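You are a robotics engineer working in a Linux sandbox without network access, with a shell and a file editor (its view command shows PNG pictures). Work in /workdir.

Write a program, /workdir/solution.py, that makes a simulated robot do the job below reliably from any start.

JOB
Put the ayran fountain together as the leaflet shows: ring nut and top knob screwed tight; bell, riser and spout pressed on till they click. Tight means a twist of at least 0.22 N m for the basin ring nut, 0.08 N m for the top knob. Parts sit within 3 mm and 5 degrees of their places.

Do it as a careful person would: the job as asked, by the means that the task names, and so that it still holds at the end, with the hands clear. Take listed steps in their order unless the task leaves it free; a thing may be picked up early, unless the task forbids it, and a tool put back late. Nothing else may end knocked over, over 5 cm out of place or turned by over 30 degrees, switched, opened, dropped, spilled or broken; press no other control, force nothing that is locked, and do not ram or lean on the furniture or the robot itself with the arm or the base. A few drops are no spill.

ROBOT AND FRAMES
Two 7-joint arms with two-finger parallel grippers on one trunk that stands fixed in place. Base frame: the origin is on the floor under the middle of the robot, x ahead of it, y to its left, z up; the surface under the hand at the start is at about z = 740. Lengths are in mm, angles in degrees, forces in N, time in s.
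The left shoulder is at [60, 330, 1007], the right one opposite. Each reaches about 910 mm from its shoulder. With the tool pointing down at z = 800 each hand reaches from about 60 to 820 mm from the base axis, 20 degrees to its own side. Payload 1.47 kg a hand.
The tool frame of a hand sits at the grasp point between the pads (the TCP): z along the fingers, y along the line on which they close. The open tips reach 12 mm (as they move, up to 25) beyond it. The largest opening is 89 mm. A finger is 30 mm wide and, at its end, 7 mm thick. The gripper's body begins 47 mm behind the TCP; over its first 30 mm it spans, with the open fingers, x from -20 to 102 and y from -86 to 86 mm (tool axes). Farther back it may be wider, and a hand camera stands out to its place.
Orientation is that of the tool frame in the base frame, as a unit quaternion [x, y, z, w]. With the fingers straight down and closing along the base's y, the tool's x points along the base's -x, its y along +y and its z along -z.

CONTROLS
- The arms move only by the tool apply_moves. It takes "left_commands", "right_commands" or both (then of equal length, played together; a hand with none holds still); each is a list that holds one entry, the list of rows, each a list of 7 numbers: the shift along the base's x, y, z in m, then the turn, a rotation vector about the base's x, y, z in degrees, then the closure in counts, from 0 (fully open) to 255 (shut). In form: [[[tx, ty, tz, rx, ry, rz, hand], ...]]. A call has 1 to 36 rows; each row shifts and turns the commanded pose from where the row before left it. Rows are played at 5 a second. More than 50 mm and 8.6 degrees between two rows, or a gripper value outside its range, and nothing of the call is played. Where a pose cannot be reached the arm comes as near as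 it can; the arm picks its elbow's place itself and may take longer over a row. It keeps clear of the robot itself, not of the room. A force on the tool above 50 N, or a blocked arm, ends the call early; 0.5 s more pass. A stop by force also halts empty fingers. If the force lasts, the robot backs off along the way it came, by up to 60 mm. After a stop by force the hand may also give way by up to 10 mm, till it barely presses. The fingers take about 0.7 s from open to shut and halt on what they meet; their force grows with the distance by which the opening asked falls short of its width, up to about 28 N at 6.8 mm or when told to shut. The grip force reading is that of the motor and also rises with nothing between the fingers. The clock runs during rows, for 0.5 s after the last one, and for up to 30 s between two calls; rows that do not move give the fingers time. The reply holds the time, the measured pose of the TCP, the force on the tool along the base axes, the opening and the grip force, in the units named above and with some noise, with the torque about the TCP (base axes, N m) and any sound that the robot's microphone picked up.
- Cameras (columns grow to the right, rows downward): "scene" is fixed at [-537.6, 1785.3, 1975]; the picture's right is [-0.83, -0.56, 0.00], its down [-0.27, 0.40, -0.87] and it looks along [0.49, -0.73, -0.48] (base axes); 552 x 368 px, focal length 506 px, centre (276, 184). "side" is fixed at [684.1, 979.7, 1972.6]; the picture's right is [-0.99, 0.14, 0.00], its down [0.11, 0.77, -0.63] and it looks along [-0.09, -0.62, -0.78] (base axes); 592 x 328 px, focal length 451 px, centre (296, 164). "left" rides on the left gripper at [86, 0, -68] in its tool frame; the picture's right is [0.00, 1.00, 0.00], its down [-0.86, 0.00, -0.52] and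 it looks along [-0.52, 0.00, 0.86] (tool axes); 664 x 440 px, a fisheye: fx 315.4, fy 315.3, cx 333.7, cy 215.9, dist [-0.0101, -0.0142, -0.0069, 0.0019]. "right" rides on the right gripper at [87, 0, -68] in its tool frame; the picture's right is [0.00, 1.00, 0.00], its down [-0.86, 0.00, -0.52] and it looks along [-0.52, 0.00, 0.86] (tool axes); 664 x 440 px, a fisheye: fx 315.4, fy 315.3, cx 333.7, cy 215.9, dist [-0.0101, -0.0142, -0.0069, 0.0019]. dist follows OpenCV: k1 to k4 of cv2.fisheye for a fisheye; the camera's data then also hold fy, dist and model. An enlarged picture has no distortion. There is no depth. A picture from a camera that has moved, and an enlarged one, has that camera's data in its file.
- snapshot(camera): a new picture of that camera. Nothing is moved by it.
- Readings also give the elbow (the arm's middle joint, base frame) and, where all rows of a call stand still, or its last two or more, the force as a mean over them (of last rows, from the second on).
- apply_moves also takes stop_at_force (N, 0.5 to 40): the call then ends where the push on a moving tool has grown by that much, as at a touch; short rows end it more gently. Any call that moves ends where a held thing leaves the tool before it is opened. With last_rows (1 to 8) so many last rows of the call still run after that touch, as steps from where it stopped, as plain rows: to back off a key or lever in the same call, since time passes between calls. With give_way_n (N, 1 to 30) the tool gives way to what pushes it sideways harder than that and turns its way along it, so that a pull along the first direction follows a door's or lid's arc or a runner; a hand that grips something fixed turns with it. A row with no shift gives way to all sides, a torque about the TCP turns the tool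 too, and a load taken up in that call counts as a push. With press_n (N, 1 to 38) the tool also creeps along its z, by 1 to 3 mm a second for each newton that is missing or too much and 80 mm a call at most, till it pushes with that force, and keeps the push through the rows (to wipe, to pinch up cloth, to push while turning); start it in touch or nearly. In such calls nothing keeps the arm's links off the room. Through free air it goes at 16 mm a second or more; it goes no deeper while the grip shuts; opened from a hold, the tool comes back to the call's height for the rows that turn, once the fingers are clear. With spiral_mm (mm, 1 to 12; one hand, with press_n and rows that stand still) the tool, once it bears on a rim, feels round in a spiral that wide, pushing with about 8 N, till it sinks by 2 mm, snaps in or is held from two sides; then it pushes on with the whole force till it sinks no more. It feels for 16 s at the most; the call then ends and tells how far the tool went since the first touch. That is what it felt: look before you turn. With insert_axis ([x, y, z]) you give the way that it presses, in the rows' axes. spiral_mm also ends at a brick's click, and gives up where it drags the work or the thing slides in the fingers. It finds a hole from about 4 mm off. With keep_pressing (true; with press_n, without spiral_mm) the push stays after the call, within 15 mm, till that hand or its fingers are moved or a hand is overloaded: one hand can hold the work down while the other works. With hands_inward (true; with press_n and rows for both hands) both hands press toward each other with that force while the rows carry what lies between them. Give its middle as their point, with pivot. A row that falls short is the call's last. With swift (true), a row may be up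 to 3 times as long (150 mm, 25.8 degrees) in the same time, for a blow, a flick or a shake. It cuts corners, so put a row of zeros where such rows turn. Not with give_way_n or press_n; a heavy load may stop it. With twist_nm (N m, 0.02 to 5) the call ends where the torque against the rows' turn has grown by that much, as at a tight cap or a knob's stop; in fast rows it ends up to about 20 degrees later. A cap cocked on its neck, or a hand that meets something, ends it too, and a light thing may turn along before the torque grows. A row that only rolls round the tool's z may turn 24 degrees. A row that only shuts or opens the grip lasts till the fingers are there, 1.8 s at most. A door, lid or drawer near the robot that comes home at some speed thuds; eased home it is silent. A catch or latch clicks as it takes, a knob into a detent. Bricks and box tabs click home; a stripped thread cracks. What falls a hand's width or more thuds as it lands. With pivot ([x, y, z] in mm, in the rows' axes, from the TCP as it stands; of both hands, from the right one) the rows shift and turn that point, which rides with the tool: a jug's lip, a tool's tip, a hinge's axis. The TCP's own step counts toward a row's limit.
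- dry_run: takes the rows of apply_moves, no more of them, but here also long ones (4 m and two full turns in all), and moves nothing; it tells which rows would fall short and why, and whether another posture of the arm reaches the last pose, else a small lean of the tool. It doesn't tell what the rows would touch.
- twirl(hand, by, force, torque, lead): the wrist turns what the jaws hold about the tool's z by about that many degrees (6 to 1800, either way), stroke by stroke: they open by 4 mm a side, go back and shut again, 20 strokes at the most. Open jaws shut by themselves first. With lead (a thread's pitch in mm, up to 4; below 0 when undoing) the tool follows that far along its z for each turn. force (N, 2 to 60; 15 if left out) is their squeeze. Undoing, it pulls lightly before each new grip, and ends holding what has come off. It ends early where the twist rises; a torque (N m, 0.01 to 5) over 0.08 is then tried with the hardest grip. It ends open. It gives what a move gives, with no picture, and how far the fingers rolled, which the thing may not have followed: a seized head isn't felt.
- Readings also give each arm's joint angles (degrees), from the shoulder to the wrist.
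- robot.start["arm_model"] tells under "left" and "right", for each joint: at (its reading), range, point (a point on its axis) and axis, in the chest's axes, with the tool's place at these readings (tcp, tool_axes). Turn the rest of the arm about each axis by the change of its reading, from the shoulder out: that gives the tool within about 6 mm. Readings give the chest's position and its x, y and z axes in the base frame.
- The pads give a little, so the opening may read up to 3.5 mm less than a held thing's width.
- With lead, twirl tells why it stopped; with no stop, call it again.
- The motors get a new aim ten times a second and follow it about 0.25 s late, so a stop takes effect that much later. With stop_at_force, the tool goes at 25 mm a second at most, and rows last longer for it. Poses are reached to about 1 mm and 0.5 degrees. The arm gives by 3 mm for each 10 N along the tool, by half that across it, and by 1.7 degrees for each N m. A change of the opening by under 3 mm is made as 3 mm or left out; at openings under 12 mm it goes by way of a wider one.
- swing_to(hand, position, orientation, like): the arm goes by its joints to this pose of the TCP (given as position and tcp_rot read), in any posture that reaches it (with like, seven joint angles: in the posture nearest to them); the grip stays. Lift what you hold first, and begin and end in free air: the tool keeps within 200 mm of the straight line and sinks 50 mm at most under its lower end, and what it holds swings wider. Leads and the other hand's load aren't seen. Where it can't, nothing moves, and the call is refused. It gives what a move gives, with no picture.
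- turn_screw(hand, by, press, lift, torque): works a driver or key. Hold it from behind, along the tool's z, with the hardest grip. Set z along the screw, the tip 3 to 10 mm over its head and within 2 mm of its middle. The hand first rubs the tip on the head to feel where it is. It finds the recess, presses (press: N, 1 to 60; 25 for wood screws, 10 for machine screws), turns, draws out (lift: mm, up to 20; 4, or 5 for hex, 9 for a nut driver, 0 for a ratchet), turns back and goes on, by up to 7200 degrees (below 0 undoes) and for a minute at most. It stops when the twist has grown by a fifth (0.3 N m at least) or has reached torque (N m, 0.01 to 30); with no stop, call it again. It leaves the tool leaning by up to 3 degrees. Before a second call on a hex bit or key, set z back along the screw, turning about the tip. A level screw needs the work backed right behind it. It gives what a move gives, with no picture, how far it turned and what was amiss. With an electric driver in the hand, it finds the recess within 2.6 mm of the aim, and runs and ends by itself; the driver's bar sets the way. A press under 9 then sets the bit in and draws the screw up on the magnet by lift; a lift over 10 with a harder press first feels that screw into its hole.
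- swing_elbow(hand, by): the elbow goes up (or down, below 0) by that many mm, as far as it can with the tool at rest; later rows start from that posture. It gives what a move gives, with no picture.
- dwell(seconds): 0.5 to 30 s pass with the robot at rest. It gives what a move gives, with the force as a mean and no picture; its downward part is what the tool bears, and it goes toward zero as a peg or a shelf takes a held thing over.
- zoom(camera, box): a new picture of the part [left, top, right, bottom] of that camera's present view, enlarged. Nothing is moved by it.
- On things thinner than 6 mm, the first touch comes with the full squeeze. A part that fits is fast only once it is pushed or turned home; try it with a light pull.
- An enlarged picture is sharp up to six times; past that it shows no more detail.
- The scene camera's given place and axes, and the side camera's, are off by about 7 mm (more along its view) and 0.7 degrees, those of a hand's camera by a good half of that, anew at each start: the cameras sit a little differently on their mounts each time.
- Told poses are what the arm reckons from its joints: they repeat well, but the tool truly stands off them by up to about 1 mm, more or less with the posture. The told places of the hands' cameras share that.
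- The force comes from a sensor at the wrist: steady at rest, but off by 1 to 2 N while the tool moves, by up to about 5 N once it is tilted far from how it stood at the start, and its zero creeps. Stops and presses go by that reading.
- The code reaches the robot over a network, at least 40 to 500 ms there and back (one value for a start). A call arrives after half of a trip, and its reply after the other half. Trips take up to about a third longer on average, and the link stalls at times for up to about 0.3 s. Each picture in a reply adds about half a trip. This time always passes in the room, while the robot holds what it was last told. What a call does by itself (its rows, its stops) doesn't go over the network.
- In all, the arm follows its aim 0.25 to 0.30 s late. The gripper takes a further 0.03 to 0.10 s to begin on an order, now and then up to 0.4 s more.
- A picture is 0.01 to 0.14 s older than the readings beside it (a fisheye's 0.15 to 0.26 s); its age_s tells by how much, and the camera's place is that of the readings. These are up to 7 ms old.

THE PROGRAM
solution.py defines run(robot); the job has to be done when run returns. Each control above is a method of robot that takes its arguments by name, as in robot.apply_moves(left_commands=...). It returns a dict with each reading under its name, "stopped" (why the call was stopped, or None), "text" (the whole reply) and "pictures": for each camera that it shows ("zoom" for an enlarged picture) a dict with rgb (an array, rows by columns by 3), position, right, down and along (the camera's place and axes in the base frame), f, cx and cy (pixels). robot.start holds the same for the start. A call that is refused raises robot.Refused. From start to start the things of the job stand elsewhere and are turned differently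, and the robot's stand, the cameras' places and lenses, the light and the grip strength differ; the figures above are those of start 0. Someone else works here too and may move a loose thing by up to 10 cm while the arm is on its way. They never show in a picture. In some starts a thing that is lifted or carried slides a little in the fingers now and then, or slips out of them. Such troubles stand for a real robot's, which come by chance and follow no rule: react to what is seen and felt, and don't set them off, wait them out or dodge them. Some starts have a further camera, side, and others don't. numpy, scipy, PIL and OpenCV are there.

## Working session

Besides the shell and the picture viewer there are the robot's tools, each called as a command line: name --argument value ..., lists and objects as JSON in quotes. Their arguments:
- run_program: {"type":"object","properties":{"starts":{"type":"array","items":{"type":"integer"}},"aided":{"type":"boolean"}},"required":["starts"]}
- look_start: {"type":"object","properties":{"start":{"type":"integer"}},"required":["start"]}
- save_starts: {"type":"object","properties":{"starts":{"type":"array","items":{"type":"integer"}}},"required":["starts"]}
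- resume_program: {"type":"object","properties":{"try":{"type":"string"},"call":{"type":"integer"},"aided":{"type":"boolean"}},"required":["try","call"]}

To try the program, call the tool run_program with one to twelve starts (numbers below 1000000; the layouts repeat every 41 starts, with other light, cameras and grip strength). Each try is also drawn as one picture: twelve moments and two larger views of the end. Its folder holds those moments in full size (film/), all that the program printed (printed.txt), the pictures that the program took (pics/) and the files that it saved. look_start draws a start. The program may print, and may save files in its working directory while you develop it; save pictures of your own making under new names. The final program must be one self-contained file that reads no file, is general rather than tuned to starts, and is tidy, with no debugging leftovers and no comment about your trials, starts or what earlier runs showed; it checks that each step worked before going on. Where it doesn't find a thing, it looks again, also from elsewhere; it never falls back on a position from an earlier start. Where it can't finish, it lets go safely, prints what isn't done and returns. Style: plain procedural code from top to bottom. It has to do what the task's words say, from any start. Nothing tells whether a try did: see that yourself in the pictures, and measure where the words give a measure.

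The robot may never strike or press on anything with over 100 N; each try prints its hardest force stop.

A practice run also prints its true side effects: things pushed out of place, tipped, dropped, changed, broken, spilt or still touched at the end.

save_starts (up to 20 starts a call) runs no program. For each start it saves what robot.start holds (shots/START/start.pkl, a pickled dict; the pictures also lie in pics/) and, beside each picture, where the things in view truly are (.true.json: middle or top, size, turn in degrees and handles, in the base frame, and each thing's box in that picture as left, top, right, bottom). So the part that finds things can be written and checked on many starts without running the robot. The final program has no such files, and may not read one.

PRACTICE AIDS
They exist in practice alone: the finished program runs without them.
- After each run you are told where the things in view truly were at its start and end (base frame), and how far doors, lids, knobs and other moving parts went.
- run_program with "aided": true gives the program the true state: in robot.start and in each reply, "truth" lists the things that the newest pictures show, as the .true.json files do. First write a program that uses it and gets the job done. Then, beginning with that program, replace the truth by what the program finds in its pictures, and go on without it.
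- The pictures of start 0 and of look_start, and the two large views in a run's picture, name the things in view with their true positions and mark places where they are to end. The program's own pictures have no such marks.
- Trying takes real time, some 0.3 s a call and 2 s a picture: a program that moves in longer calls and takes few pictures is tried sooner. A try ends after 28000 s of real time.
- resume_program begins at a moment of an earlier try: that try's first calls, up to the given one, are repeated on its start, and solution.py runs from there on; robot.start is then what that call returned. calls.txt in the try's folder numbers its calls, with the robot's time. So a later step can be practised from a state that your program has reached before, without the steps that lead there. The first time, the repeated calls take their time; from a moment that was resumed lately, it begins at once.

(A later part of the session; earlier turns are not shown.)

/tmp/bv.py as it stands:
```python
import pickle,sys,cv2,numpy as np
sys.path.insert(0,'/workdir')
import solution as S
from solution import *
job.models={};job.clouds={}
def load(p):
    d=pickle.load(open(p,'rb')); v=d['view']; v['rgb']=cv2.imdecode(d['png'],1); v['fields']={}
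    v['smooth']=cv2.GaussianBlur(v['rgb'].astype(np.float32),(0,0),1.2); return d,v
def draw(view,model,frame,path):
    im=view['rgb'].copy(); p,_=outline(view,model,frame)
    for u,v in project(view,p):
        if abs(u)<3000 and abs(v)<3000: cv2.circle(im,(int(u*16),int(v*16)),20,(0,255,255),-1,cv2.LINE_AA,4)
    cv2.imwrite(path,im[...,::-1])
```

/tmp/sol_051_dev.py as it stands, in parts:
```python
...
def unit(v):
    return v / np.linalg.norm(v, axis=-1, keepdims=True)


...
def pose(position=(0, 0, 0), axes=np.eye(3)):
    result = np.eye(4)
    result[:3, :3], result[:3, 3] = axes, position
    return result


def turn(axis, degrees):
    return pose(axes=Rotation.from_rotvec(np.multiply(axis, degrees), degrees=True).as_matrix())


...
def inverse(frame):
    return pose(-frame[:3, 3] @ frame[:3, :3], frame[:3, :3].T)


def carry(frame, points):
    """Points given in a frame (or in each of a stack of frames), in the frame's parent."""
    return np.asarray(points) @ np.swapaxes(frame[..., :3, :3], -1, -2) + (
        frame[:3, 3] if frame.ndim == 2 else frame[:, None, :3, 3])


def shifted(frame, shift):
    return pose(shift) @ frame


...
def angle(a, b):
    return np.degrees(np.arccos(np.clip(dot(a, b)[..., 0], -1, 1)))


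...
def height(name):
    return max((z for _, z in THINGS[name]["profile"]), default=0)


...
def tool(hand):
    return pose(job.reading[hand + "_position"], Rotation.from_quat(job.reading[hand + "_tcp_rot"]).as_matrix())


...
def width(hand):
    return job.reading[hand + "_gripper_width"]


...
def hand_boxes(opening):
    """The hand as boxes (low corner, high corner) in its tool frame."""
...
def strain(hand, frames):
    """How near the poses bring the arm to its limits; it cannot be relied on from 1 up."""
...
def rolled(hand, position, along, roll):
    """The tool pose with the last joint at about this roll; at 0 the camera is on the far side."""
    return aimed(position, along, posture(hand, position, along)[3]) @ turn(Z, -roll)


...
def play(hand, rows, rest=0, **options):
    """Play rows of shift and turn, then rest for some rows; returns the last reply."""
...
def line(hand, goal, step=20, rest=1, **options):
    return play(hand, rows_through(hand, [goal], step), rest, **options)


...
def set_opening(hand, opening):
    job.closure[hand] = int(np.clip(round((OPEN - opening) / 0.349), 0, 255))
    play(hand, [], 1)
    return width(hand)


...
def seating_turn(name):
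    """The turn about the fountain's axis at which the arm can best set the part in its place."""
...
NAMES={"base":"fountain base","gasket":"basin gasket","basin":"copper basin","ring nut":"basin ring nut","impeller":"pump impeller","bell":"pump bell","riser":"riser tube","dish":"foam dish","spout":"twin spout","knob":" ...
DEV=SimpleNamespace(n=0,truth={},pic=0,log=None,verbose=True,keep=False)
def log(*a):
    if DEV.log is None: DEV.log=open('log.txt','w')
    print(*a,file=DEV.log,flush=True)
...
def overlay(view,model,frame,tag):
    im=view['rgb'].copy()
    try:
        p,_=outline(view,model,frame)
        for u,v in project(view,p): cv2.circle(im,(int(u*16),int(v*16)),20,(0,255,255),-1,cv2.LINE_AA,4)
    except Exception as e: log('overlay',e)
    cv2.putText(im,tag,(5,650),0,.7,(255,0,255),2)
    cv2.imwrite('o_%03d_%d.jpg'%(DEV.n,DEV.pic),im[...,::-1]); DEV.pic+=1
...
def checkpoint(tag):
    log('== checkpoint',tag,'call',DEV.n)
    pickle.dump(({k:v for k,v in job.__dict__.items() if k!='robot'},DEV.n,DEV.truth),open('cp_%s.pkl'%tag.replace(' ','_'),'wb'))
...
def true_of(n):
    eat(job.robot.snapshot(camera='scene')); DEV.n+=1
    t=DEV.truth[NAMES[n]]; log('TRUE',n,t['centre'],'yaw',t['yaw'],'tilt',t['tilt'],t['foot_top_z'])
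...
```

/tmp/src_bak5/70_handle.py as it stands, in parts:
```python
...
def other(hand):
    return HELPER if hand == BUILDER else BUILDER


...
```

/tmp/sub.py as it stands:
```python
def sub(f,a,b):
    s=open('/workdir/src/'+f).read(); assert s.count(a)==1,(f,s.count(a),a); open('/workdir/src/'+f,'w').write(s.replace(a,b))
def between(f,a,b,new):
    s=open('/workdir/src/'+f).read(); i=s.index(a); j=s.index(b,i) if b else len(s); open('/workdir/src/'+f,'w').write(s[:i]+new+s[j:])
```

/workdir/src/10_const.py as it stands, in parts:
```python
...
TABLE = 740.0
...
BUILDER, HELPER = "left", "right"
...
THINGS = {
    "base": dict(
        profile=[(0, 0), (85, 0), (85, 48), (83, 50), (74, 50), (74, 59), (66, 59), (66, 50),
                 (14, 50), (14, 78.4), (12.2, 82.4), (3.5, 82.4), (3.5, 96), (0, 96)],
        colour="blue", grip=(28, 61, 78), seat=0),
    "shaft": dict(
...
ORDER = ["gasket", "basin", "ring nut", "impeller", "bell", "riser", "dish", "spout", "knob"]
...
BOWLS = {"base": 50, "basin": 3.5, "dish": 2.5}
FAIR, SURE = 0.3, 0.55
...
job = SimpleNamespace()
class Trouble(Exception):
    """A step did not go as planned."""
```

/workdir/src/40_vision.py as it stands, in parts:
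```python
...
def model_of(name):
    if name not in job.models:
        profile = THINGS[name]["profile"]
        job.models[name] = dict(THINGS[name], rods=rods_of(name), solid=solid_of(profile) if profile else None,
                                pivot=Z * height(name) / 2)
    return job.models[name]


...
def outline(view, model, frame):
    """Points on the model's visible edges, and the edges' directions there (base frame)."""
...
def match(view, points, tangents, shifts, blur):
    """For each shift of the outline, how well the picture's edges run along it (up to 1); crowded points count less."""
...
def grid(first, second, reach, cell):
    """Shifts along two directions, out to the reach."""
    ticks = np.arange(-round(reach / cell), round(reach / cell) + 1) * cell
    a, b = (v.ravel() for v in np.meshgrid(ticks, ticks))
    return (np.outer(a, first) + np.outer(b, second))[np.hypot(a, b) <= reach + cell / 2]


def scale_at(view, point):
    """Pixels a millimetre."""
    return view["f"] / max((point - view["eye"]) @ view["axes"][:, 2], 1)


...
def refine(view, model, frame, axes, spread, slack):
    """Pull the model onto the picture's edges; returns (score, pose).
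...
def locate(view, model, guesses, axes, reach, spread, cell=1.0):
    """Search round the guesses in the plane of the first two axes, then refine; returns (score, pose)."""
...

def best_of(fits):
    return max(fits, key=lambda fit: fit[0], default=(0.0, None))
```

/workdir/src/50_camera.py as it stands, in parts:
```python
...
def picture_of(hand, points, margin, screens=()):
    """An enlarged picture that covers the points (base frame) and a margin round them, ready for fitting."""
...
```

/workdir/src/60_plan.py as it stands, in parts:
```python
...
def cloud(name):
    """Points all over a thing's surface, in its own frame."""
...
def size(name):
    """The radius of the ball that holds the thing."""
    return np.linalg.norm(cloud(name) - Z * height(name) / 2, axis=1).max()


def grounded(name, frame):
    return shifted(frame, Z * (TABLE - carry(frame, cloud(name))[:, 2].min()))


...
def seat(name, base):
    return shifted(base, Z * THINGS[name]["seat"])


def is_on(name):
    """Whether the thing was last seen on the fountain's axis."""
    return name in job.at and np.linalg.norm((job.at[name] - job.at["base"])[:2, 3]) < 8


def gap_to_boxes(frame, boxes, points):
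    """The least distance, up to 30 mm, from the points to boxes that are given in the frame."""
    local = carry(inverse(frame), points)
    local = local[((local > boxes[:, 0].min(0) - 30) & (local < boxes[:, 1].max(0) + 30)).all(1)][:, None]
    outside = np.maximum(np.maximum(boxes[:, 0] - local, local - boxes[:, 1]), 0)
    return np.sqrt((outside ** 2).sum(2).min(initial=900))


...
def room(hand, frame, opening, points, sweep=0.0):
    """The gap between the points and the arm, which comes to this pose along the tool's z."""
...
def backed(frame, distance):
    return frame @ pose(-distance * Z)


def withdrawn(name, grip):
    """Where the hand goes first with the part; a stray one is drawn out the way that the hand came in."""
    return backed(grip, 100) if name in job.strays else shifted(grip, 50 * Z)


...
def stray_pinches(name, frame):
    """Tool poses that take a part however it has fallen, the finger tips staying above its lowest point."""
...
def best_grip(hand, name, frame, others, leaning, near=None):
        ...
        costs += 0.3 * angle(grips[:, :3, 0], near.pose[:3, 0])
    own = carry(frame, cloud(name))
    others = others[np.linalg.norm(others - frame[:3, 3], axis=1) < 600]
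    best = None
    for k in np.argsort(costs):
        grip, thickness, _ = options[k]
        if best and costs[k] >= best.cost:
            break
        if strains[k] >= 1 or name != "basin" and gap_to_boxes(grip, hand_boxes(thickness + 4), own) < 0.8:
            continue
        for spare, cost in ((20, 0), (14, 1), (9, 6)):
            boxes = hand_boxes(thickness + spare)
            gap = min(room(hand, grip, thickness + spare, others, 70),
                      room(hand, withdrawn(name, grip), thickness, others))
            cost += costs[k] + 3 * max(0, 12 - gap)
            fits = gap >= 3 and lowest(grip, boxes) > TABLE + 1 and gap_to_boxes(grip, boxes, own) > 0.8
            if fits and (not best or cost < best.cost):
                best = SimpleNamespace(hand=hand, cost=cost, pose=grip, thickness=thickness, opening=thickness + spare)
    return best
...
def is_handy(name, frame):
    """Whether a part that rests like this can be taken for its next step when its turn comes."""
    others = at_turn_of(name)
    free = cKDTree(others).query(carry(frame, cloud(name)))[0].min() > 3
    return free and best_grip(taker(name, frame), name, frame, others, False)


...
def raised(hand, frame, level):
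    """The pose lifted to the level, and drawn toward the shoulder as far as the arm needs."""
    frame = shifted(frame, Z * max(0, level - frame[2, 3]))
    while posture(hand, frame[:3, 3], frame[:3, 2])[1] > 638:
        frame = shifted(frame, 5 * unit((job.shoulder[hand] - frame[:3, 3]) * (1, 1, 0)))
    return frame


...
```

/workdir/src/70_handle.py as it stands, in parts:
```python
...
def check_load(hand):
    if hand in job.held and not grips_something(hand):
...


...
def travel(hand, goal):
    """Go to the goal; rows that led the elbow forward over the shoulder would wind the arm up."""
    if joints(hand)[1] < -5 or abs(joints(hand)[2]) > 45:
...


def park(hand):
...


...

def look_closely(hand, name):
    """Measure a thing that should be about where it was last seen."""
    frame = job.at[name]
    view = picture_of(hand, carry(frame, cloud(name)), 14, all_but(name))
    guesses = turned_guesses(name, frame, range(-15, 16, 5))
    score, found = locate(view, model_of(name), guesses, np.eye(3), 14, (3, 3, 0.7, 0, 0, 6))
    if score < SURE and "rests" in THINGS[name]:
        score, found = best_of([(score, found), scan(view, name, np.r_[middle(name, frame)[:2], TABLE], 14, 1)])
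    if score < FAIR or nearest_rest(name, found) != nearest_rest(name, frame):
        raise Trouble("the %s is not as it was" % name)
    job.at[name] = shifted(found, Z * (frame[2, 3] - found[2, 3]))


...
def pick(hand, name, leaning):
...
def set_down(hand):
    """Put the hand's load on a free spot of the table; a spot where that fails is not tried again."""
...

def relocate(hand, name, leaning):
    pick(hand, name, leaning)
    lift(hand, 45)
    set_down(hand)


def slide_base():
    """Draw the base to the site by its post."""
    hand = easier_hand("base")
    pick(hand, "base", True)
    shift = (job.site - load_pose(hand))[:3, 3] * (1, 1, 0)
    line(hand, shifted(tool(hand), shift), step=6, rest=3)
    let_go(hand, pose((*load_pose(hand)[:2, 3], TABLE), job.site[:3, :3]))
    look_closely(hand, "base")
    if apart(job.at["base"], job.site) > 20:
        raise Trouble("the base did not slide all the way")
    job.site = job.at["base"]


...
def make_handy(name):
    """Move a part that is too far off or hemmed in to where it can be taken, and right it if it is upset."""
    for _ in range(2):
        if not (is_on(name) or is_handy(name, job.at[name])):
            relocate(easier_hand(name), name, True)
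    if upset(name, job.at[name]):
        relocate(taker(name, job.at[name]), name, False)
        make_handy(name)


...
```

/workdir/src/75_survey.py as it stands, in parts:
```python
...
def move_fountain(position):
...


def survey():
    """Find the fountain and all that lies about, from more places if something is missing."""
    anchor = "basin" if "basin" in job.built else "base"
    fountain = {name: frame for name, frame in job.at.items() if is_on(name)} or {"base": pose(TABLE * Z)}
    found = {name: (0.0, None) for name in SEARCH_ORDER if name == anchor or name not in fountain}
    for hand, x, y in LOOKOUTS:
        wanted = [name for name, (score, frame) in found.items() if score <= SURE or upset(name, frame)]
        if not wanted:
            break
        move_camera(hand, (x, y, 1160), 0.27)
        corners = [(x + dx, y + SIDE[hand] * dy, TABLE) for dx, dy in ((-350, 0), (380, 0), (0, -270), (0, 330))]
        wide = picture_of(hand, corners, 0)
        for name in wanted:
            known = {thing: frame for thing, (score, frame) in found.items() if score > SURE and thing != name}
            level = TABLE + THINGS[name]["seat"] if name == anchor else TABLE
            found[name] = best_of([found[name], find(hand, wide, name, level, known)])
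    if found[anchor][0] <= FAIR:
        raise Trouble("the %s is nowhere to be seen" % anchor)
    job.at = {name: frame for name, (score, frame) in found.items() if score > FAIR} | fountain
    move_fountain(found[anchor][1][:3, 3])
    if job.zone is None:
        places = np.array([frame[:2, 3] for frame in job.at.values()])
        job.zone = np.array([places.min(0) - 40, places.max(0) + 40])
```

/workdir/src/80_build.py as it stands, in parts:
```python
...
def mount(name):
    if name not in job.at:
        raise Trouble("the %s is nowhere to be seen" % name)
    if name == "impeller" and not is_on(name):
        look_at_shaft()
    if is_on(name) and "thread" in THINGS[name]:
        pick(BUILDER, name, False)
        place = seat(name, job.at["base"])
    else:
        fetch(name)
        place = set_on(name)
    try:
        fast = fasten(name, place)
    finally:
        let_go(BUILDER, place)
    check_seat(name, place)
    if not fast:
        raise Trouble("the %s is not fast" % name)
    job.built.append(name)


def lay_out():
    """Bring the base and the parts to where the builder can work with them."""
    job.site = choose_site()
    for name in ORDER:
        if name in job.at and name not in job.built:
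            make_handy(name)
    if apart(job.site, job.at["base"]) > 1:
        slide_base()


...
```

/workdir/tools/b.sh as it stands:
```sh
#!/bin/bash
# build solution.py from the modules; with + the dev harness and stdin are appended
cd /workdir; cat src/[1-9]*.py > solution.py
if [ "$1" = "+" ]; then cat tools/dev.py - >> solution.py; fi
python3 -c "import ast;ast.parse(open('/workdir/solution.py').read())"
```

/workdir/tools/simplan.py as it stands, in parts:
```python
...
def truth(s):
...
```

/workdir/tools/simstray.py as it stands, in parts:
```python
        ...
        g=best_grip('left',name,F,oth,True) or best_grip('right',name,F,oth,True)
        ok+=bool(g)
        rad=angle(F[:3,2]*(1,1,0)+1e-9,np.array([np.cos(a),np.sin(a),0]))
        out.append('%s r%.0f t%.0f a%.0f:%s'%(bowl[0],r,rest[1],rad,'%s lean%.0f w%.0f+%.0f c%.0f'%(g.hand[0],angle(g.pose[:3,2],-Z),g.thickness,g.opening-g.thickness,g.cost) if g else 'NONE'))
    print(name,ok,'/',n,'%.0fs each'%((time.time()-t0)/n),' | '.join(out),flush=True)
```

```bash
cd /workdir; cat > /tmp/e.py <<'EOF'
exec(open('/tmp/sub.py').read())
sub('75_survey.py','''def survey():''','''def views_round(bowl):
    """Pictures of the bowl from all round, which the bowl's outline brings into agreement."""
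    frame = job.at[bowl]
    hand = BUILDER if is_on(bowl) or frame[1, 3] > 0 else HELPER
    park(other(hand))
    views, seen_at = [], []
    for roll in range(-120, 121, 60):
        over = rolled(hand, carry(frame, Z * (BOWLS[bowl] + 220)), -Z, roll)
        travel(hand, raised(hand, over @ pose(40 * X), 0))
        view = picture_of(hand, carry(frame, cloud(bowl)), 25)
        score, found = locate(view, model_of(bowl), [frame], np.eye(3), 12, (3, 3, 0.1, 0, 0, 0))
        if score > FAIR:
            views.append(view)
            seen_at.append(found[:3, 3])
    if views:
        place = np.mean(seen_at, axis=0)
        move_fountain(place) if is_on(bowl) else job.at.update({bowl: pose(place)})
    return [dict(view, eye=view["eye"] + place - spot) for view, spot in zip(views, seen_at)]


def find_stray(name, bowl):
    """Look for a part that has fallen into the bowl, where it may lie in any way; returns (score, pose)."""
    views, model = views_round(bowl), model_of(name)
    floor = carry(job.at[bowl], Z * BOWLS[bowl])
    turns = Rotation.random(1500 if model["rods"] else 500, 1).as_matrix()
    guesses = [pose(floor, axes) @ pose(-model["pivot"]) for axes in turns]
    guesses = [shifted(grounded(name, guess), Z * (floor[2] - TABLE + 8 * (k % 3))) for k, guess in enumerate(guesses)]
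    if is_on(bowl):
        guesses += [seat(name, job.at["base"]) @ pose(rise * Z) @ turn(Z, yaw)
                    for rise in (2, 10) for yaw in range(0, 180, 15)]
    shifts = grid(X, Y, 0.8 * size(bowl), 2.5)
    return best_of([triangulate(view, views, model, rough)
                    for view in views for rough in sightings(view, model, guesses, shifts, 2.5)])


def survey():''')
sub('40_vision.py','''def best_of(fits):''','''def sightings(view, model, guesses, shifts, cell):
    """The guess that fits best at each of the few shifts where any fits well."""
    blur = 0.6 * cell * scale_at(view, carry(guesses[0], model["pivot"]))
    scores = np.zeros((len(guesses), len(shifts)))
    for guess, row in zip(guesses, scores):
        points, tangents = outline(view, model, guess)
        if len(points) > 20:
            some = slice(None, None, len(points) // 100 + 1)
            row[:] = match(view, points[some], tangents[some], shifts, blur)
    for _ in range(4):
        guess, shift = np.unravel_index(scores.argmax(), scores.shape)
        scores[:, np.linalg.norm(shifts - shifts[shift], axis=1) < 6 * cell] = 0
        yield shifted(guesses[guess], shifts[shift])


def triangulate(first, views, model, rough):
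    """Fit a thing that was roughly seen in the first view to all the views; returns (score, pose)."""
    centre = rough @ pose(model["pivot"])
    guesses = [centre @ turn(axis, 9) @ inverse(centre) @ rough for axis in product((0, -1, 1), repeat=3)]
    score, frame = locate(first, model, guesses, first["axes"], 5, (3, 3, 8, 8, 8, 8), 1.2)
    if score < FAIR:
        return 0.0, frame
    middle = carry(frame, model["pivot"])
    depths = np.outer(np.arange(-35, 36), unit(middle - first["eye"]))
    outlines = [(view, *outline(view, model, frame)) for view in views]
    scores = sum(match(view, points, tangents, depths, scale_at(view, middle))
                 for view, points, tangents in outlines if len(points) > 20)
    frame = shifted(frame, depths[scores.argmax()])
    for slack in (3, 1.5, 0.7):
        scores = []
        for view in views:
            score, fit = refine(view, model, frame, view["axes"], (0.5, 0.5, 0.2, 2, 2, 2), slack)
            scores.append(score)
            frame = fit if score > FAIR else frame
    return np.mean(sorted(scores)[-3:]), frame


def best_of(fits):''')
sub('75_survey.py','''    if job.zone is None:''','''    job.strays = set()
    for name, bowl in product([name for name in ORDER if name in found and name != anchor], BOWLS):
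        if found[name][0] <= SURE and bowl in job.at and bowl != name and (bowl != "base" or anchor == "base"):
            score, frame = find_stray(name, bowl)
            if score > max(found[name][0], FAIR + 0.1):
                found[name], job.at[name] = (score, frame), frame
                job.strays |= set() if is_on(name) else {name}
    if job.zone is None:''')
sub('60_plan.py','''    """Whether the thing was last seen on the fountain's axis."""
    return name in job.at and np.linalg.norm((job.at[name] - job.at["base"])[:2, 3]) < 8''','''    """Whether the thing was last seen upright on the fountain's axis."""
    return name in job.at and np.linalg.norm((job.at[name] - job.at["base"])[:2, 2:] * (40, 1)) < 8''')
sub('70_handle.py','''        look_closely(hand, name)
    depth''','''        if name not in job.strays:
            look_closely(hand, name)
    depth''')
between('70_handle.py','def relocate(','def slide_base','''def relocate(hand, name, leaning):
    pick(hand, name, leaning)
    line(hand, withdrawn(name, tool(hand)), step=10)
    job.strays.discard(name)
    check_load(hand)
    set_down(hand)


''')
sub('70_handle.py','''        if not (is_on(name) or is_handy(name, job.at[name])):''','''        if name in job.strays or not (is_on(name) or is_handy(name, job.at[name])):''')
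sub('80_build.py','''    for name in ORDER:
        if name in job.at and name not in job.built:''','''    for name in [*job.strays, *ORDER]:
        if name in job.at and name not in job.built:''')
EOF
python3 /tmp/e.py; tools/b.sh; cat /tmp/a.txt; grep -n "_wrap(_n)" tools/dev.py
```

```text
85:for _n in 'survey lay_out mount relocate slide_base hand_over set_down pick free_hands look_at_shaft lower set_on check_seat screw_knob snap_back'.split(): _wrap(_n)
```

```bash
cd /workdir; cat > /tmp/e.py <<'EOF'
exec(open('/tmp/sub.py').read())
sub('60_plan.py','''    return name in job.at and np.linalg.norm((job.at[name] - job.at["base"])[:2, 2:] * (40, 1)) < 8''','''    if name not in job.at:
        return False
    return np.linalg.norm((job.at[name] - job.at["base"])[:2, 3]) < 8 and angle(job.at[name][:3, 2], Z) < 10''')
sub('60_plan.py','''        if strains[k] >= 1 or name != "basin" and gap_to_boxes(grip, hand_boxes(thickness + 4), own) < 0.8:
            continue
''','''        if strains[k] >= 1 or gap_to_boxes(grip, hand_boxes(thickness + 9), others[::13]) < 2:
            continue
        if name != "basin" and gap_to_boxes(grip, hand_boxes(thickness + 4), own) < 0.8:
            continue
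''')
EOF
python3 /tmp/e.py; tools/b.sh; (timeout 500 python3 tools/simstray.py 1 14 knob > /tmp/a.txt 2>&1 &) ; timeout 500 python3 tools/simstray.py 1 14 spout > /tmp/b.txt 2>&1; sleep 20; cat /tmp/a.txt /tmp/b.txt
```

```text
knob 1 / 14 1s each d r27 t125 a54:NONE | d r31 t90 a153:NONE | b r50 t125 a55:NONE | b r65 t0 a90:NONE | d r30 t0 a90:NONE | b r54 t0 a90:NONE | b r47 t90 a30:NONE | d r33 t125 a37:l lean19 w23+14 c22 | d r36 t125 a77:NONE | d r34 t125 a72:NONE | b r65 t125 a111:NONE | b r58 t0 a90:NONE | b r60 t125 a135:NONE | d r27 t0 a90:NONE
spout 9 / 14 1s each d r31 t90 a153:l lean0 w28+20 c-15 | b r50 t135 a61:NONE | d r30 t0 a90:l lean0 w28+20 c-18 | b r54 t0 a90:NONE | d r33 t135 a46:l lean5 w28+20 c-23 | d r34 t135 a75:l lean38 w28+14 c36 | d r28 t135 a81:l lean38 w28+20 c23 | d r38 t90 a164:l lean0 w28+20 c-29 | b r56 t90 a160:NONE | d r31 t90 a156:l lean10 w28+20 c-0 | d r31 t135 a135:l lean5 w28+20 c-15 | b r59 t135 a45:NONE | d r29 t0 a90:l lean10 w28+20 c10 | b r47 t0 a90:NONE
```

```bash
cd /workdir; python3 - <<'EOF'
s=open('tools/simstray.py').read()
s=s.replace("        ok+=bool(g)\n","""        ok+=bool(g)
        if not g and 'why' in sys.argv[0]:
            opts=stray_pinches(name,F); own=carry(F,cloud(name)); near=oth[::3]
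            res=sorted([(gap_to_boxes(G,hand_boxes(t+9),near),k) for k,(G,t,c) in enumerate(opts) if gap_to_boxes(G,hand_boxes(t+9),near[::5])>0.3 and gap_to_boxes(G,hand_boxes(t+4),own)>.8])[::-1][:1]
            for gp,k in res:
                G,t,c=opts[k]; B=hand_boxes(t+9)
                per=[(round(gap_to_boxes(G,B[i:i+1],carry(f,cloud(n_))),1),i,n_) for i in range(len(B)) for n_,f in job.at.items()]
                print(bowl,'r%.0f t%.0f'%(r,rest[1]),len(opts),'gap %.1f lean %.0f'%(gp,angle(G[:3,2],-Z)),'strain %.1f %.1f'%(strain('left',G),strain('right',G)),'sweep %.1f back %.1f'%(room('left',G,t+9,oth,70),room('left',backed(G,100),t,oth)),[(float(a),b,c) for a,b,c in sorted(per)[:3]])
            if not res: print(bowl,'r%.0f t%.0f'%(r,rest[1]),len(opts),'nothing')
""")
open('/tmp/why.py','w').write(s)
EOF
timeout 500 python3 /tmp/why.py 1 14 knob | cut -c1-200
```

```text
dish r27 t125 1072 nothing
dish r31 t90 348 gap 0.7 lean 40 strain 1.7 0.2 sweep 0.0 back 30.0 [(0.0, 4, 'dish'), (3.5, 0, 'dish'), (3.5, 0, 'spout')]
basin r50 t125 1072 nothing
basin r65 t0 1104 gap 5.8 lean 20 strain 2.0 2.5 sweep 5.5 back 20.8 [(5.5, 3, 'basin'), (5.6, 7, 'basin'), (5.8, 6, 'basin')]
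dish r30 t0 1104 gap 3.6 lean 40 strain 2.8 2.6 sweep 3.6 back 30.0 [(3.6, 4, 'dish'), (3.9, 0, 'dish'), (5.9, 0, 'spout')]
basin r54 t0 1104 gap 4.5 lean 30 strain 1.9 4.2 sweep 2.0 back 25.6 [(2.0, 3, 'basin'), (2.5, 7, 'basin'), (5.7, 0, 'basin')]
basin r47 t90 348 nothing
dish r36 t125 1072 nothing
dish r34 t125 1072 gap 0.0 lean 26 strain 0.7 1.0 sweep 0.0 back 30.0 [(0.0, 0, 'dish'), (0.0, 1, 'dish'), (0.0, 4, 'dish')]
basin r65 t125 1072 gap 0.0 lean 38 strain 1.3 0.0 sweep 0.0 back 30.0 [(0.0, 0, 'basin'), (0.0, 7, 'dish'), (1.2, 1, 'basin')]
basin r58 t0 1104 gap 2.5 lean 20 strain 1.9 3.6 sweep 1.6 back 20.8 [(1.6, 2, 'basin'), (2.3, 3, 'basin'), (2.8, 0, 'basin')]
basin r60 t125 1072 gap 2.6 lean 27 strain 1.0 1.9 sweep 0.9 back 28.8 [(0.9, 7, 'basin'), (3.3, 2, 'basin'), (4.9, 0, 'basin')]
dish r27 t0 1104 gap 1.6 lean 40 strain 1.5 0.3 sweep 1.6 back 30.0 [(1.6, 4, 'dish'), (2.7, 0, 'dish'), (2.8, 0, 'spout')]
knob 1 / 14 1s each d r27 t125 a54:NONE | d r31 t90 a153:NONE | b r50 t125 a55:NONE | b r65 t0 a90:NONE | d r30 t0 a90:NONE | b r54 t0 a90:NONE | b r47 t90 a30:NONE | d r33 t125 a37:l lean19 w23+14 c2
```

```bash
cd /workdir; cat > /tmp/t1.py <<'EOF'
exec(open('/tmp/bv.py').read())
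import glob,time
for n,name in ((175,'bell'),(293,'spout')):
    d,v=load(sorted(glob.glob('runs/051_start97/v_%03d_*'%n))[-1]); v['screens']=[]
    base=shifted(d['found'],-Z*THINGS[name]['seat']); base[:3,:3]=np.eye(3)
    job.at={'base':base,'basin':seat('basin',base)}
    S.views_round=lambda b:[v]
    t=time.time(); s,f=S.find_stray(name,'basin'); print(name,s,(f-d['found'])[:3,2:].T.round(2),time.time()-t)
EOF
python3 /tmp/t1.py
```

```text
bell 0.81109726 [[ 0.   -0.   -0.  ]
 [-0.14  0.08 -0.11]] 9.98386001586914
spout 0.48928702 [[-0.05 -0.01 -0.  ]
 [-3.41  2.18 -9.7 ]] 23.6586856842041
```

```bash
cd /workdir; pgrep -af python | head; cat > /tmp/stage.py <<'EOF'
# ---- staged drops into bowls
DEV.cap=2600; DEV.dropped=None; DEV.plan=None; DEV.fails=0
_line_up=line_up
def line_up(name):
    if name in DEV.plan:
        DEV.plan.remove(name); rng=DEV.rng
        spin, entry = seating_turn(name), THINGS[name]["entry"]
        hover = shifted(seat(name, job.at["base"]) @ spin, Z * (entry + 38)) @ inverse(job.held[BUILDER].hold)
        d=unit((tool(BUILDER)-hover)[:3,3]*(1,1,0)); r=rng.uniform(15,75); where='fountain'
        goal=shifted(hover,d*r+Z*rng.uniform(0,40))
        if name in ('ring nut','impeller','bell','riser') and rng.random()<0.25 and job.at['dish'][1,3]>-200:
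            where='dish'; goal=rolled(BUILDER,job.at['dish'][:3,3]+(*rng.uniform(-28,28,2),130+height(name)),-Z,0)
        travel(BUILDER, raised(BUILDER,goal,0))
        log('== DROP',name,where,'r %.0f'%r)
        set_opening(BUILDER,width(BUILDER)+20); play(BUILDER,[],8); del job.held[BUILDER]; DEV.dropped=name
        raise Trouble('staged drop of the '+name)
    return _line_up(name)
_vr=views_round
def views_round(bowl):
    vs=_vr(bowl)
    pickle.dump(dict(bowl=bowl,at=dict(job.at),name=sys._getframe(1).f_locals.get('name'),truth=dict(DEV.truth),
        views=[dict({k:x for k,x in v.items() if k not in('smooth','fields','rgb')},png=cv2.imencode('.png',v['rgb'])[1]) for v in vs]),open('s_%03d.pkl'%DEV.n,'wb'))
    DEV.views=vs; DEV.verbose=False; return vs
_fs=find_stray
def find_stray(name,bowl):
    t=time.process_time(); s,f=_fs(name,bowl); DEV.verbose=True; tr=DEV.truth.get(NAMES[name],{})
    log('== STRAY',name,bowl,'%.2f'%s,'views',len(DEV.views),'cpu %.0f'%(time.process_time()-t),'call',DEV.n,f is not None and (middle(name,f).round(0),'tilt %.0f'%angle(f[:3,2],Z)),'true',tr.get('centre'),tr.get('tilt'))
    if f is not None:
        for v in DEV.views[::2]: overlay(v,model_of(name),f,'%s %.2f'%(name,s))
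    return s,f
_survey=survey
def survey():
    name,DEV.dropped=DEV.dropped,None
    if name:
        checkpoint('stray_%d'%DEV.n)
        try: true_of(name)
        except KeyError: pass
        c=np.array(DEV.truth[NAMES[name]]['centre'])
        for bowl in sorted(BOWLS,key=lambda b:np.linalg.norm(job.at[b][:3,3]-c) if b in job.at else 1e9):
            if bowl in job.at and bowl!=name and (bowl!='base' or 'basin' not in job.built) and np.linalg.norm(job.at[bowl][:2,3]-c[:2])<size(bowl)+20:
                s,f=find_stray(name,bowl)
                if s>0.42:
                    job.at[name]=f; job.strays=set() if is_on(name) else {name}; return
    _survey()
def persist(work,tries):
    bad=0
    while bad<3:
        try: return work()
        except (Trouble, job.robot.Refused) as trouble:
            print('Starting over:',trouble); bad=0 if 'staged' in str(trouble) else bad+1
            if 'no room' in str(trouble): return
_run2=run
def run(robot):
    DEV.rng=np.random.default_rng(int(robot.start['pictures']['left']['rgb'].sum()))
    DEV.plan=[n for n in PARTS if DEV.rng.random()<PARTS[n]]; log('PLAN',DEV.plan)
    _run2(robot)
PARTS={'gasket':.4,'ring nut':.6,'impeller':.6,'bell':.7,'riser':.7,'dish':.5,'spout':1}
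def screw_knob(place): return True
EOF
tools/b.sh + < /tmp/stage.py
```

```text
(no output)
```

run_program --starts '[97,92,101,103,90,81]' --aided true

```text
start 97: the program ran to its end; ended at 621 s after 190 calls; force stops 1, the hardest at 52 N; side effects: af basin is still touched; af impeller is still touched; picture: runs/052_start97/film.png
truly, at the start (base frame, mm): fountain base middle [612.0, 90.0, 788.0], turned -90.0 degrees; basin gasket middle [470.0, -4.0, 744.0], turned 102.0 degrees; copper basin middle [685.0, 350.0, 770.0], turned -5.0 degrees; pump impeller middle [422.0, 79.0, 749.0], turned -1.0 degrees; foam dish middle [354.0, -116.0, 756.0], turned 8.0 degrees; basin ring nut middle [466.0, 316.0, 748.0], turned -133.0 degrees; pump bell middle [551.0, -100.0, 770.0], turned -22.0 degrees; riser tube middle [570.0, -185.0, 753.0], turned -143.0 degrees; twin spout middle [671.0, -168.0, 754.0], turned 147.0 degrees; top knob middle [795.0, -210.0, 751.0], turned -24.0 degrees; tube stand middle [655.0, -75.0, 751.0], turned -90.0 degrees
truly, at the end (base frame, mm): fountain base middle [612.0, 90.0, 788.0], turned -90.0 degrees; basin gasket middle [611.0, 90.0, 794.0], turned 161.0 degrees; copper basin middle [611.0, 89.0, 829.0], turned -34.0 degrees; pump impeller middle [571.0, 59.0, 815.0], turned -116.0 degrees; foam dish middle [354.0, -116.0, 756.0], turned 8.0 degrees; basin ring nut middle [612.0, 90.0, 810.0], turned -174.0 degrees; pump bell middle [551.0, -100.0, 770.0], turned -22.0 degrees; riser tube middle [570.0, -185.0, 753.0], turned -143.0 degrees; twin spout middle [671.0, -168.0, 754.0], turned 147.0 degrees; top knob middle [456.0, -202.0, 752.0], turned 6.0 degrees; tube stand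 middle [655.0, -75.0, 751.0], turned -90.0 degrees; leaflet middle [931.0, 77.0, 873.0], turned -85.0 degrees
Starting over: staged drop of the impeller
Starting over: the left arm did not get there (None)
Starting over: the left arm did not get there (None)
Starting over: the left arm did not get there (stopped in row 4 (left hand): the force on the tool passed its limit at 52 N (the readings are from after the stop); the commanded pose is now the measured one)
Starting over: the left arm did not get there (None)
Starting over: the left arm did not get there (None)
Starting over: the left arm did not get there (stopped in row 4 (left hand): the arm was blocked (hand on something outside); the commanded pose is now the measured one)
Not mounted: impeller, bell, riser, dish, spout, knob

start 92: the program ran to its end; ended at 874 s after 329 calls; force stops 0; side effects: none; picture: runs/052_start92/film.png
truly, at the start (base frame, mm): fountain base middle [678.0, 101.0, 788.0], turned -82.0 degrees; basin gasket middle [464.0, 123.0, 744.0], turned 60.0 degrees; copper basin middle [693.0, 333.0, 770.0], turned 4.0 degrees; pump impeller middle [445.0, 447.0, 749.0], turned -114.0 degrees; foam dish middle [778.0, -173.0, 756.0], turned -81.0 degrees; basin ring nut middle [539.0, 272.0, 748.0], turned -72.0 degrees; pump bell middle [546.0, -176.0, 770.0], turned -157.0 degrees; riser tube middle [525.0, -67.0, 753.0], turned 33.0 degrees; twin spout middle [445.0, -300.0, 754.0], turned 153.0 degrees; top knob middle [714.0, -273.0, 751.0], turned -17.0 degrees; tube stand middle [655.0, -75.0, 751.0], turned -90.0 degrees
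truly, at the end (base frame, mm): fountain base middle [643.0, 105.0, 788.0], turned -78.0 degrees; basin gasket middle [643.0, 106.0, 794.0], turned 104.0 degrees; copper basin middle [643.0, 106.0, 829.0], turned -12.0 degrees; pump impeller middle [643.0, 105.0, 831.0], turned -169.0 degrees; foam dish middle [594.0, 66.0, 843.0], turned -160.0 degrees; basin ring nut middle [643.0, 105.0, 810.0], turned -97.0 degrees; pump bell middle [643.0, 105.0, 833.0], turned -134.0 degrees; riser tube middle [643.0, 105.0, 894.0], turned -102.0 degrees; twin spout middle [445.0, -300.0, 754.0], turned 153.0 degrees; top knob middle [714.0, -273.0, 751.0], turned -17.0 degrees
Starting over: staged drop of the bell
Starting over: staged drop of the riser
Starting over: staged drop of the dish
Starting over: no room to take the dish
Not mounted: dish, spout, knob

start 101: the program ran to its end; ended at 1305 s after 459 calls; force stops 0; side effects: none; picture: runs/052_start101/film.png
truly, at the start (base frame, mm): fountain base middle [638.0, 158.0, 788.0], turned 86.0 degrees; basin gasket middle [377.0, 384.0, 744.0], turned -146.0 degrees; copper basin middle [731.0, 388.0, 770.0], turned -180.0 degrees; pump impeller middle [572.0, 435.0, 749.0], turned 168.0 degrees; foam dish middle [743.0, -304.0, 756.0], turned -128.0 degrees; basin ring nut middle [520.0, 332.0, 748.0], turned -34.0 degrees; pump bell middle [432.0, 65.0, 770.0], turned -78.0 degrees; riser tube middle [456.0, -74.0, 753.0], turned -147.0 degrees; twin spout middle [513.0, -355.0, 754.0], turned -124.0 degrees; top knob middle [528.0, -273.0, 751.0], turned -41.0 degrees; tube stand middle [655.0, -125.0, 751.0], turned -90.0 degrees
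truly, at the end (base frame, mm): fountain base middle [638.0, 158.0, 788.0], turned 86.0 degrees; basin gasket middle [638.0, 159.0, 794.0], turned 167.0 degrees; copper basin middle [638.0, 159.0, 829.0], turned 150.0 degrees; pump impeller middle [638.0, 159.0, 831.0], turned 176.0 degrees; foam dish middle [638.0, 159.0, 900.0], turned -72.0 degrees; basin ring nut middle [638.0, 158.0, 810.0], turned -55.0 degrees; pump bell middle [638.0, 158.0, 833.0], turned 150.0 degrees; riser tube middle [638.0, 158.0, 894.0], turned 102.0 degrees; twin spout middle [613.0, 52.0, 755.0], turned -45.0 degrees; top knob middle [528.0, -273.0, 751.0], turned -41.0 degrees
Starting over: staged drop of the bell
Starting over: staged drop of the riser
Starting over: staged drop of the spout
Starting over: no room to take the spout
Not mounted: spout, knob

start 103: the program ran to its end; ended at 1646 s after 611 calls; force stops 0; side effects: none; picture: runs/052_start103/film.png
truly, at the start (base frame, mm): fountain base middle [685.0, 102.0, 788.0], turned -89.0 degrees; basin gasket middle [654.0, 295.0, 744.0], turned -171.0 degrees; copper basin middle [735.0, 512.0, 770.0], turned 5.0 degrees; pump impeller middle [423.0, 274.0, 749.0], turned 143.0 degrees; foam dish middle [768.0, -223.0, 756.0], turned 73.0 degrees; basin ring nut middle [750.0, 323.0, 748.0], turned -9.0 degrees; pump bell middle [466.0, 53.0, 770.0], turned 15.0 degrees; riser tube middle [594.0, -224.0, 753.0], turned -124.0 degrees; twin spout middle [573.0, -64.0, 754.0], turned 138.0 degrees; top knob middle [677.0, -113.0, 751.0], turned 101.0 degrees; tube stand middle [755.0, -75.0, 751.0], turned -90.0 degrees
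truly, at the end (base frame, mm): fountain base middle [652.0, 112.0, 788.0], turned -94.0 degrees; basin gasket middle [651.0, 112.0, 794.0], turned 71.0 degrees; copper basin middle [653.0, 113.0, 829.0], turned -26.0 degrees; pump impeller middle [652.0, 112.0, 831.0], turned 172.0 degrees; foam dish middle [615.0, 65.0, 875.0], turned 7.0 degrees; basin ring nut middle [652.0, 112.0, 810.0], turned -131.0 degrees; pump bell middle [652.0, 112.0, 833.0], turned 24.0 degrees; riser tube middle [652.0, 112.0, 894.0], turned -137.0 degrees; twin spout middle [573.0, -64.0, 754.0], turned 138.0 degrees; top knob middle [677.0, -113.0, 751.0], turned 101.0 degrees
Starting over: staged drop of the gasket
Starting over: the gasket is not as it was
Starting over: staged drop of the ring nut
Starting over: staged drop of the impeller
Starting over: staged drop of the riser
Starting over: staged drop of the dish
Starting over: the dish is nowhere to be seen
Starting over: the dish is nowhere to be seen
Starting over: the dish is nowhere to be seen
Not mounted: dish, spout, knob

start 90: the program ran to its end; ended at 1368 s after 526 calls; force stops 0; side effects: none; picture: runs/052_start90/film.png
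truly, at the start (base frame, mm): fountain base middle [364.0, -18.0, 788.0], turned 91.0 degrees; basin gasket middle [531.0, -2.0, 744.0], turned 31.0 degrees; copper basin middle [646.0, 324.0, 770.0], turned -101.0 degrees; pump impeller middle [472.0, 292.0, 749.0], turned -177.0 degrees; foam dish middle [763.0, -284.0, 756.0], turned -92.0 degrees; basin ring nut middle [757.0, 104.0, 748.0], turned 87.0 degrees; pump bell middle [755.0, -53.0, 770.0], turned 95.0 degrees; riser tube middle [648.0, 0.0, 753.0], turned -62.0 degrees; twin spout middle [621.0, -367.0, 754.0], turned 148.0 degrees; top knob middle [589.0, -237.0, 751.0], turned 61.0 degrees; tube stand middle [655.0, -125.0, 751.0], turned -90.0 degrees
truly, at the end (base frame, mm): fountain base middle [364.0, -18.0, 788.0], turned 91.0 degrees; basin gasket middle [364.0, -17.0, 794.0], turned 47.0 degrees; copper basin middle [365.0, -18.0, 829.0], turned -147.0 degrees; pump impeller middle [364.0, -18.0, 831.0], turned -177.0 degrees; foam dish middle [364.0, -18.0, 900.0], turned -61.0 degrees; basin ring nut middle [364.0, -18.0, 810.0], turned 104.0 degrees; pump bell middle [364.0, -18.0, 833.0], turned 128.0 degrees; riser tube middle [364.0, -18.0, 894.0], turned -121.0 degrees; twin spout middle [364.0, -18.0, 944.0], turned 137.0 degrees; top knob middle [364.0, -18.0, 972.0], turned -149.0 degrees
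Starting over: staged drop of the bell
Starting over: staged drop of the spout
Starting over: the knob does not sit in its place
Starting over: the knob does not sit in its place
Starting over: the knob does not sit in its place
Not mounted: knob

start 81: the program ran to its end; ended at 1300 s after 563 calls; force stops 0; side effects: none; picture: runs/052_start81/film.png
truly, at the start (base frame, mm): fountain base middle [737.0, 1.0, 788.0], turned 177.0 degrees; basin gasket middle [494.0, -89.0, 744.0], turned 138.0 degrees; copper basin middle [716.0, 410.0, 770.0], turned 161.0 degrees; pump impeller middle [516.0, 440.0, 749.0], turned -161.0 degrees; foam dish middle [660.0, -388.0, 756.0], turned -155.0 degrees; basin ring nut middle [474.0, 68.0, 748.0], turned -77.0 degrees; pump bell middle [411.0, -243.0, 770.0], turned -33.0 degrees; riser tube middle [573.0, 46.0, 753.0], turned 46.0 degrees; twin spout middle [516.0, -277.0, 754.0], turned -1.0 degrees; top knob middle [586.0, -201.0, 751.0], turned -116.0 degrees
truly, at the end (base frame, mm): fountain base middle [665.0, 165.0, 788.0], turned 157.0 degrees; basin gasket middle [665.0, 164.0, 794.0], turned -59.0 degrees; copper basin middle [666.0, 165.0, 829.0], turned 146.0 degrees; pump impeller middle [665.0, 165.0, 831.0], turned 68.0 degrees; foam dish middle [665.0, 165.0, 900.0], turned -103.0 degrees; basin ring nut middle [665.0, 165.0, 810.0], turned -72.0 degrees; pump bell middle [665.0, 165.0, 833.0], turned 18.0 degrees; riser tube middle [665.0, 165.0, 894.0], turned 154.0 degrees; twin spout middle [665.0, 165.0, 944.0], turned -8.0 degrees; top knob middle [665.0, 165.0, 972.0], turned -83.0 degrees
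Starting over: staged drop of the impeller
Starting over: staged drop of the riser
Starting over: staged drop of the spout
Starting over: the knob does not sit in its place
The fountain is put together.
```

```bash
cd /workdir; for d in runs/052_*; do echo "## $d"; grep -E "^(== (DROP|STRAY)|!!|TRUE)" $d/log.txt | sed 's/array//; s/np.float[0-9]*//g' | cut -c1-170 | grep -v staged; done
```

```text
## runs/052_start101
== DROP bell fountain r 41
TRUE bell [592.0, 133.0, 831.0] yaw -44.0 tilt 84 [796.0, 867.0]
== STRAY bell basin 0.88 views 5 cpu 56 call 176 (([592., 132., 831.]), 'tilt 84') true [592.0, 133.0, 831.0] 84
== DROP riser fountain r 68
TRUE riser [638.0, 120.0, 815.0] yaw 100.0 tilt 96 [790.0, 840.0]
== STRAY riser basin 0.67 views 5 cpu 55 call 277 (([638., 119., 815.]), 'tilt 96') true [638.0, 120.0, 815.0] 96
== DROP spout fountain r 58
TRUE spout [613.0, 52.0, 755.0] yaw -45.0 tilt 109 [728.0, 782.0]
== STRAY spout basin 0.25 views 5 cpu 127 call 399 (([660.,  67., 808.]), 'tilt 177') true [613.0, 52.0, 755.0] 109
== STRAY spout basin 0.23 views 5 cpu 120 call 445 (([656., 102., 849.]), 'tilt 91') true [613.0, 52.0, 755.0] 109
== STRAY spout dish 0.25 views 5 cpu 68 call 456 (([630., 155., 910.]), 'tilt 142') true [613.0, 52.0, 755.0] 109
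!! pick Trouble no room to take the spout
## runs/052_start103
== DROP gasket fountain r 66
TRUE gasket [652.0, 178.0, 803.0] yaw 176.0 tilt 0 [799.0, 808.0]
== STRAY gasket base 0.94 views 5 cpu 52 call 98 (([651., 178., 802.]), 'tilt 180') true [652.0, 178.0, 803.0] 0
!! pick Trouble the gasket is not as it was
== DROP ring nut fountain r 36
TRUE ring nut [665.0, 148.0, 810.0] yaw -45.0 tilt 0 [802.0, 818.0]
== STRAY ring nut basin 0.87 views 5 cpu 51 call 215 (([664., 147., 809.]), 'tilt 2') true [665.0, 148.0, 810.0] 0
== DROP impeller dish r 67
TRUE impeller [442.0, -148.0, 781.0] yaw 116.0 tilt 0 [772.0, 790.0]
== STRAY impeller dish 0.87 views 5 cpu 71 call 297 (([ 442., -148.,  780.]), 'tilt 0') true [442.0, -148.0, 781.0] 0
== DROP riser fountain r 42
TRUE riser [609.0, 111.0, 848.0] yaw -93.0 tilt 0 [802.0, 894.0]
== STRAY riser basin 0.74 views 5 cpu 56 call 407 (([608., 111., 848.]), 'tilt 1') true [609.0, 111.0, 848.0] 0
== DROP dish fountain r 50
TRUE dish [615.0, 65.0, 875.0] yaw 7.0 tilt 13 [843.0, 908.0]
== STRAY dish basin 0.32 views 5 cpu 62 call 474 (([587., 152., 861.]), 'tilt 128') true [615.0, 65.0, 875.0] 13
== STRAY dish basin 0.29 views 5 cpu 67 call 517 (([606.,  75., 845.]), 'tilt 121') true [615.0, 65.0, 875.0] 13
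!! mount Trouble the dish is nowhere to be seen
== STRAY dish basin 0.29 views 5 cpu 67 call 562 (([619.,  62., 845.]), 'tilt 161') true [615.0, 65.0, 875.0] 13
!! mount Trouble the dish is nowhere to be seen
== STRAY dish basin 0.32 views 5 cpu 66 call 607 (([579., 152., 850.]), 'tilt 125') true [615.0, 65.0, 875.0] 13
!! mount Trouble the dish is nowhere to be seen
## runs/052_start81
== DROP impeller dish r 61
TRUE impeller [489.0, -61.0, 749.0] yaw 138.0 tilt 0 [740.0, 758.0]
== DROP riser fountain r 19
TRUE riser [378.0, 213.0, 753.0] yaw -60.0 tilt 96 [730.0, 777.0]
== DROP spout fountain r 56
TRUE spout [454.0, -226.0, 754.0] yaw -141.0 tilt 135 [726.0, 782.0]
!! check_seat Trouble the knob does not sit in its place
## runs/052_start90
== DROP bell dish r 25
TRUE bell [355.0, 190.0, 797.0] yaw 169.0 tilt 12 [760.0, 835.0]
== STRAY bell dish 0.89 views 5 cpu 41 call 203 (([354., 191., 797.]), 'tilt 12') true [355.0, 190.0, 797.0] 12
== DROP spout fountain r 25
TRUE spout [390.0, 10.0, 913.0] yaw 138.0 tilt 54 [891.0, 935.0]
== STRAY spout dish 0.69 views 5 cpu 72 call 355 (([390.,  10., 912.]), 'tilt 55') true [390.0, 10.0, 913.0] 54
!! check_seat Trouble the knob does not sit in its place
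!! check_seat Trouble the knob does not sit in its place
!! check_seat Trouble the knob does not sit in its place
## runs/052_start92
== DROP bell fountain r 56
TRUE bell [633.0, 59.0, 832.0] yaw -119.0 tilt 0 [802.0, 863.0]
== STRAY bell basin 0.87 views 5 cpu 62 call 179 (([634.,  59., 832.]), 'tilt 0') true [633.0, 59.0, 832.0] 0
== DROP riser fountain r 51
TRUE riser [592.0, 106.0, 848.0] yaw -82.0 tilt 0 [802.0, 894.0]
== STRAY riser basin 0.80 views 5 cpu 47 call 263 (([592., 107., 848.]), 'tilt 1') true [592.0, 106.0, 848.0] 0
== DROP dish fountain r 16
TRUE dish [594.0, 66.0, 843.0] yaw -160.0 tilt 137 [785.0, 900.0]
== STRAY dish basin 0.73 views 5 cpu 63 call 325 (([594.,  66., 842.]), 'tilt 137') true [594.0, 66.0, 843.0] 137
!! pick Trouble no room to take the dish
## runs/052_start97
== DROP impeller fountain r 40
TRUE impeller [564.0, 60.0, 811.0] yaw -123.0 tilt 180 [802.0, 820.0]
== STRAY impeller basin 0.77 views 5 cpu 127 call 175 (([564.,  61., 811.]), 'tilt 180') true [564.0, 60.0, 811.0] 180
!! set_down Trouble the left arm did not get there (None)
!! set_down Trouble the left arm did not get there (None)
!! set_down Trouble the left arm did not get there (stopped in row 4 (left hand): the force on the tool passed its limit at 52 N (the readings are from after the stop); t
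!! set_down Trouble the left arm did not get there (None)
!! set_down Trouble the left arm did not get there (None)
!! set_down Trouble the left arm did not get there (stopped in row 4 (left hand): the arm was blocked (hand on something outside); the commanded pose is now the measured 
```

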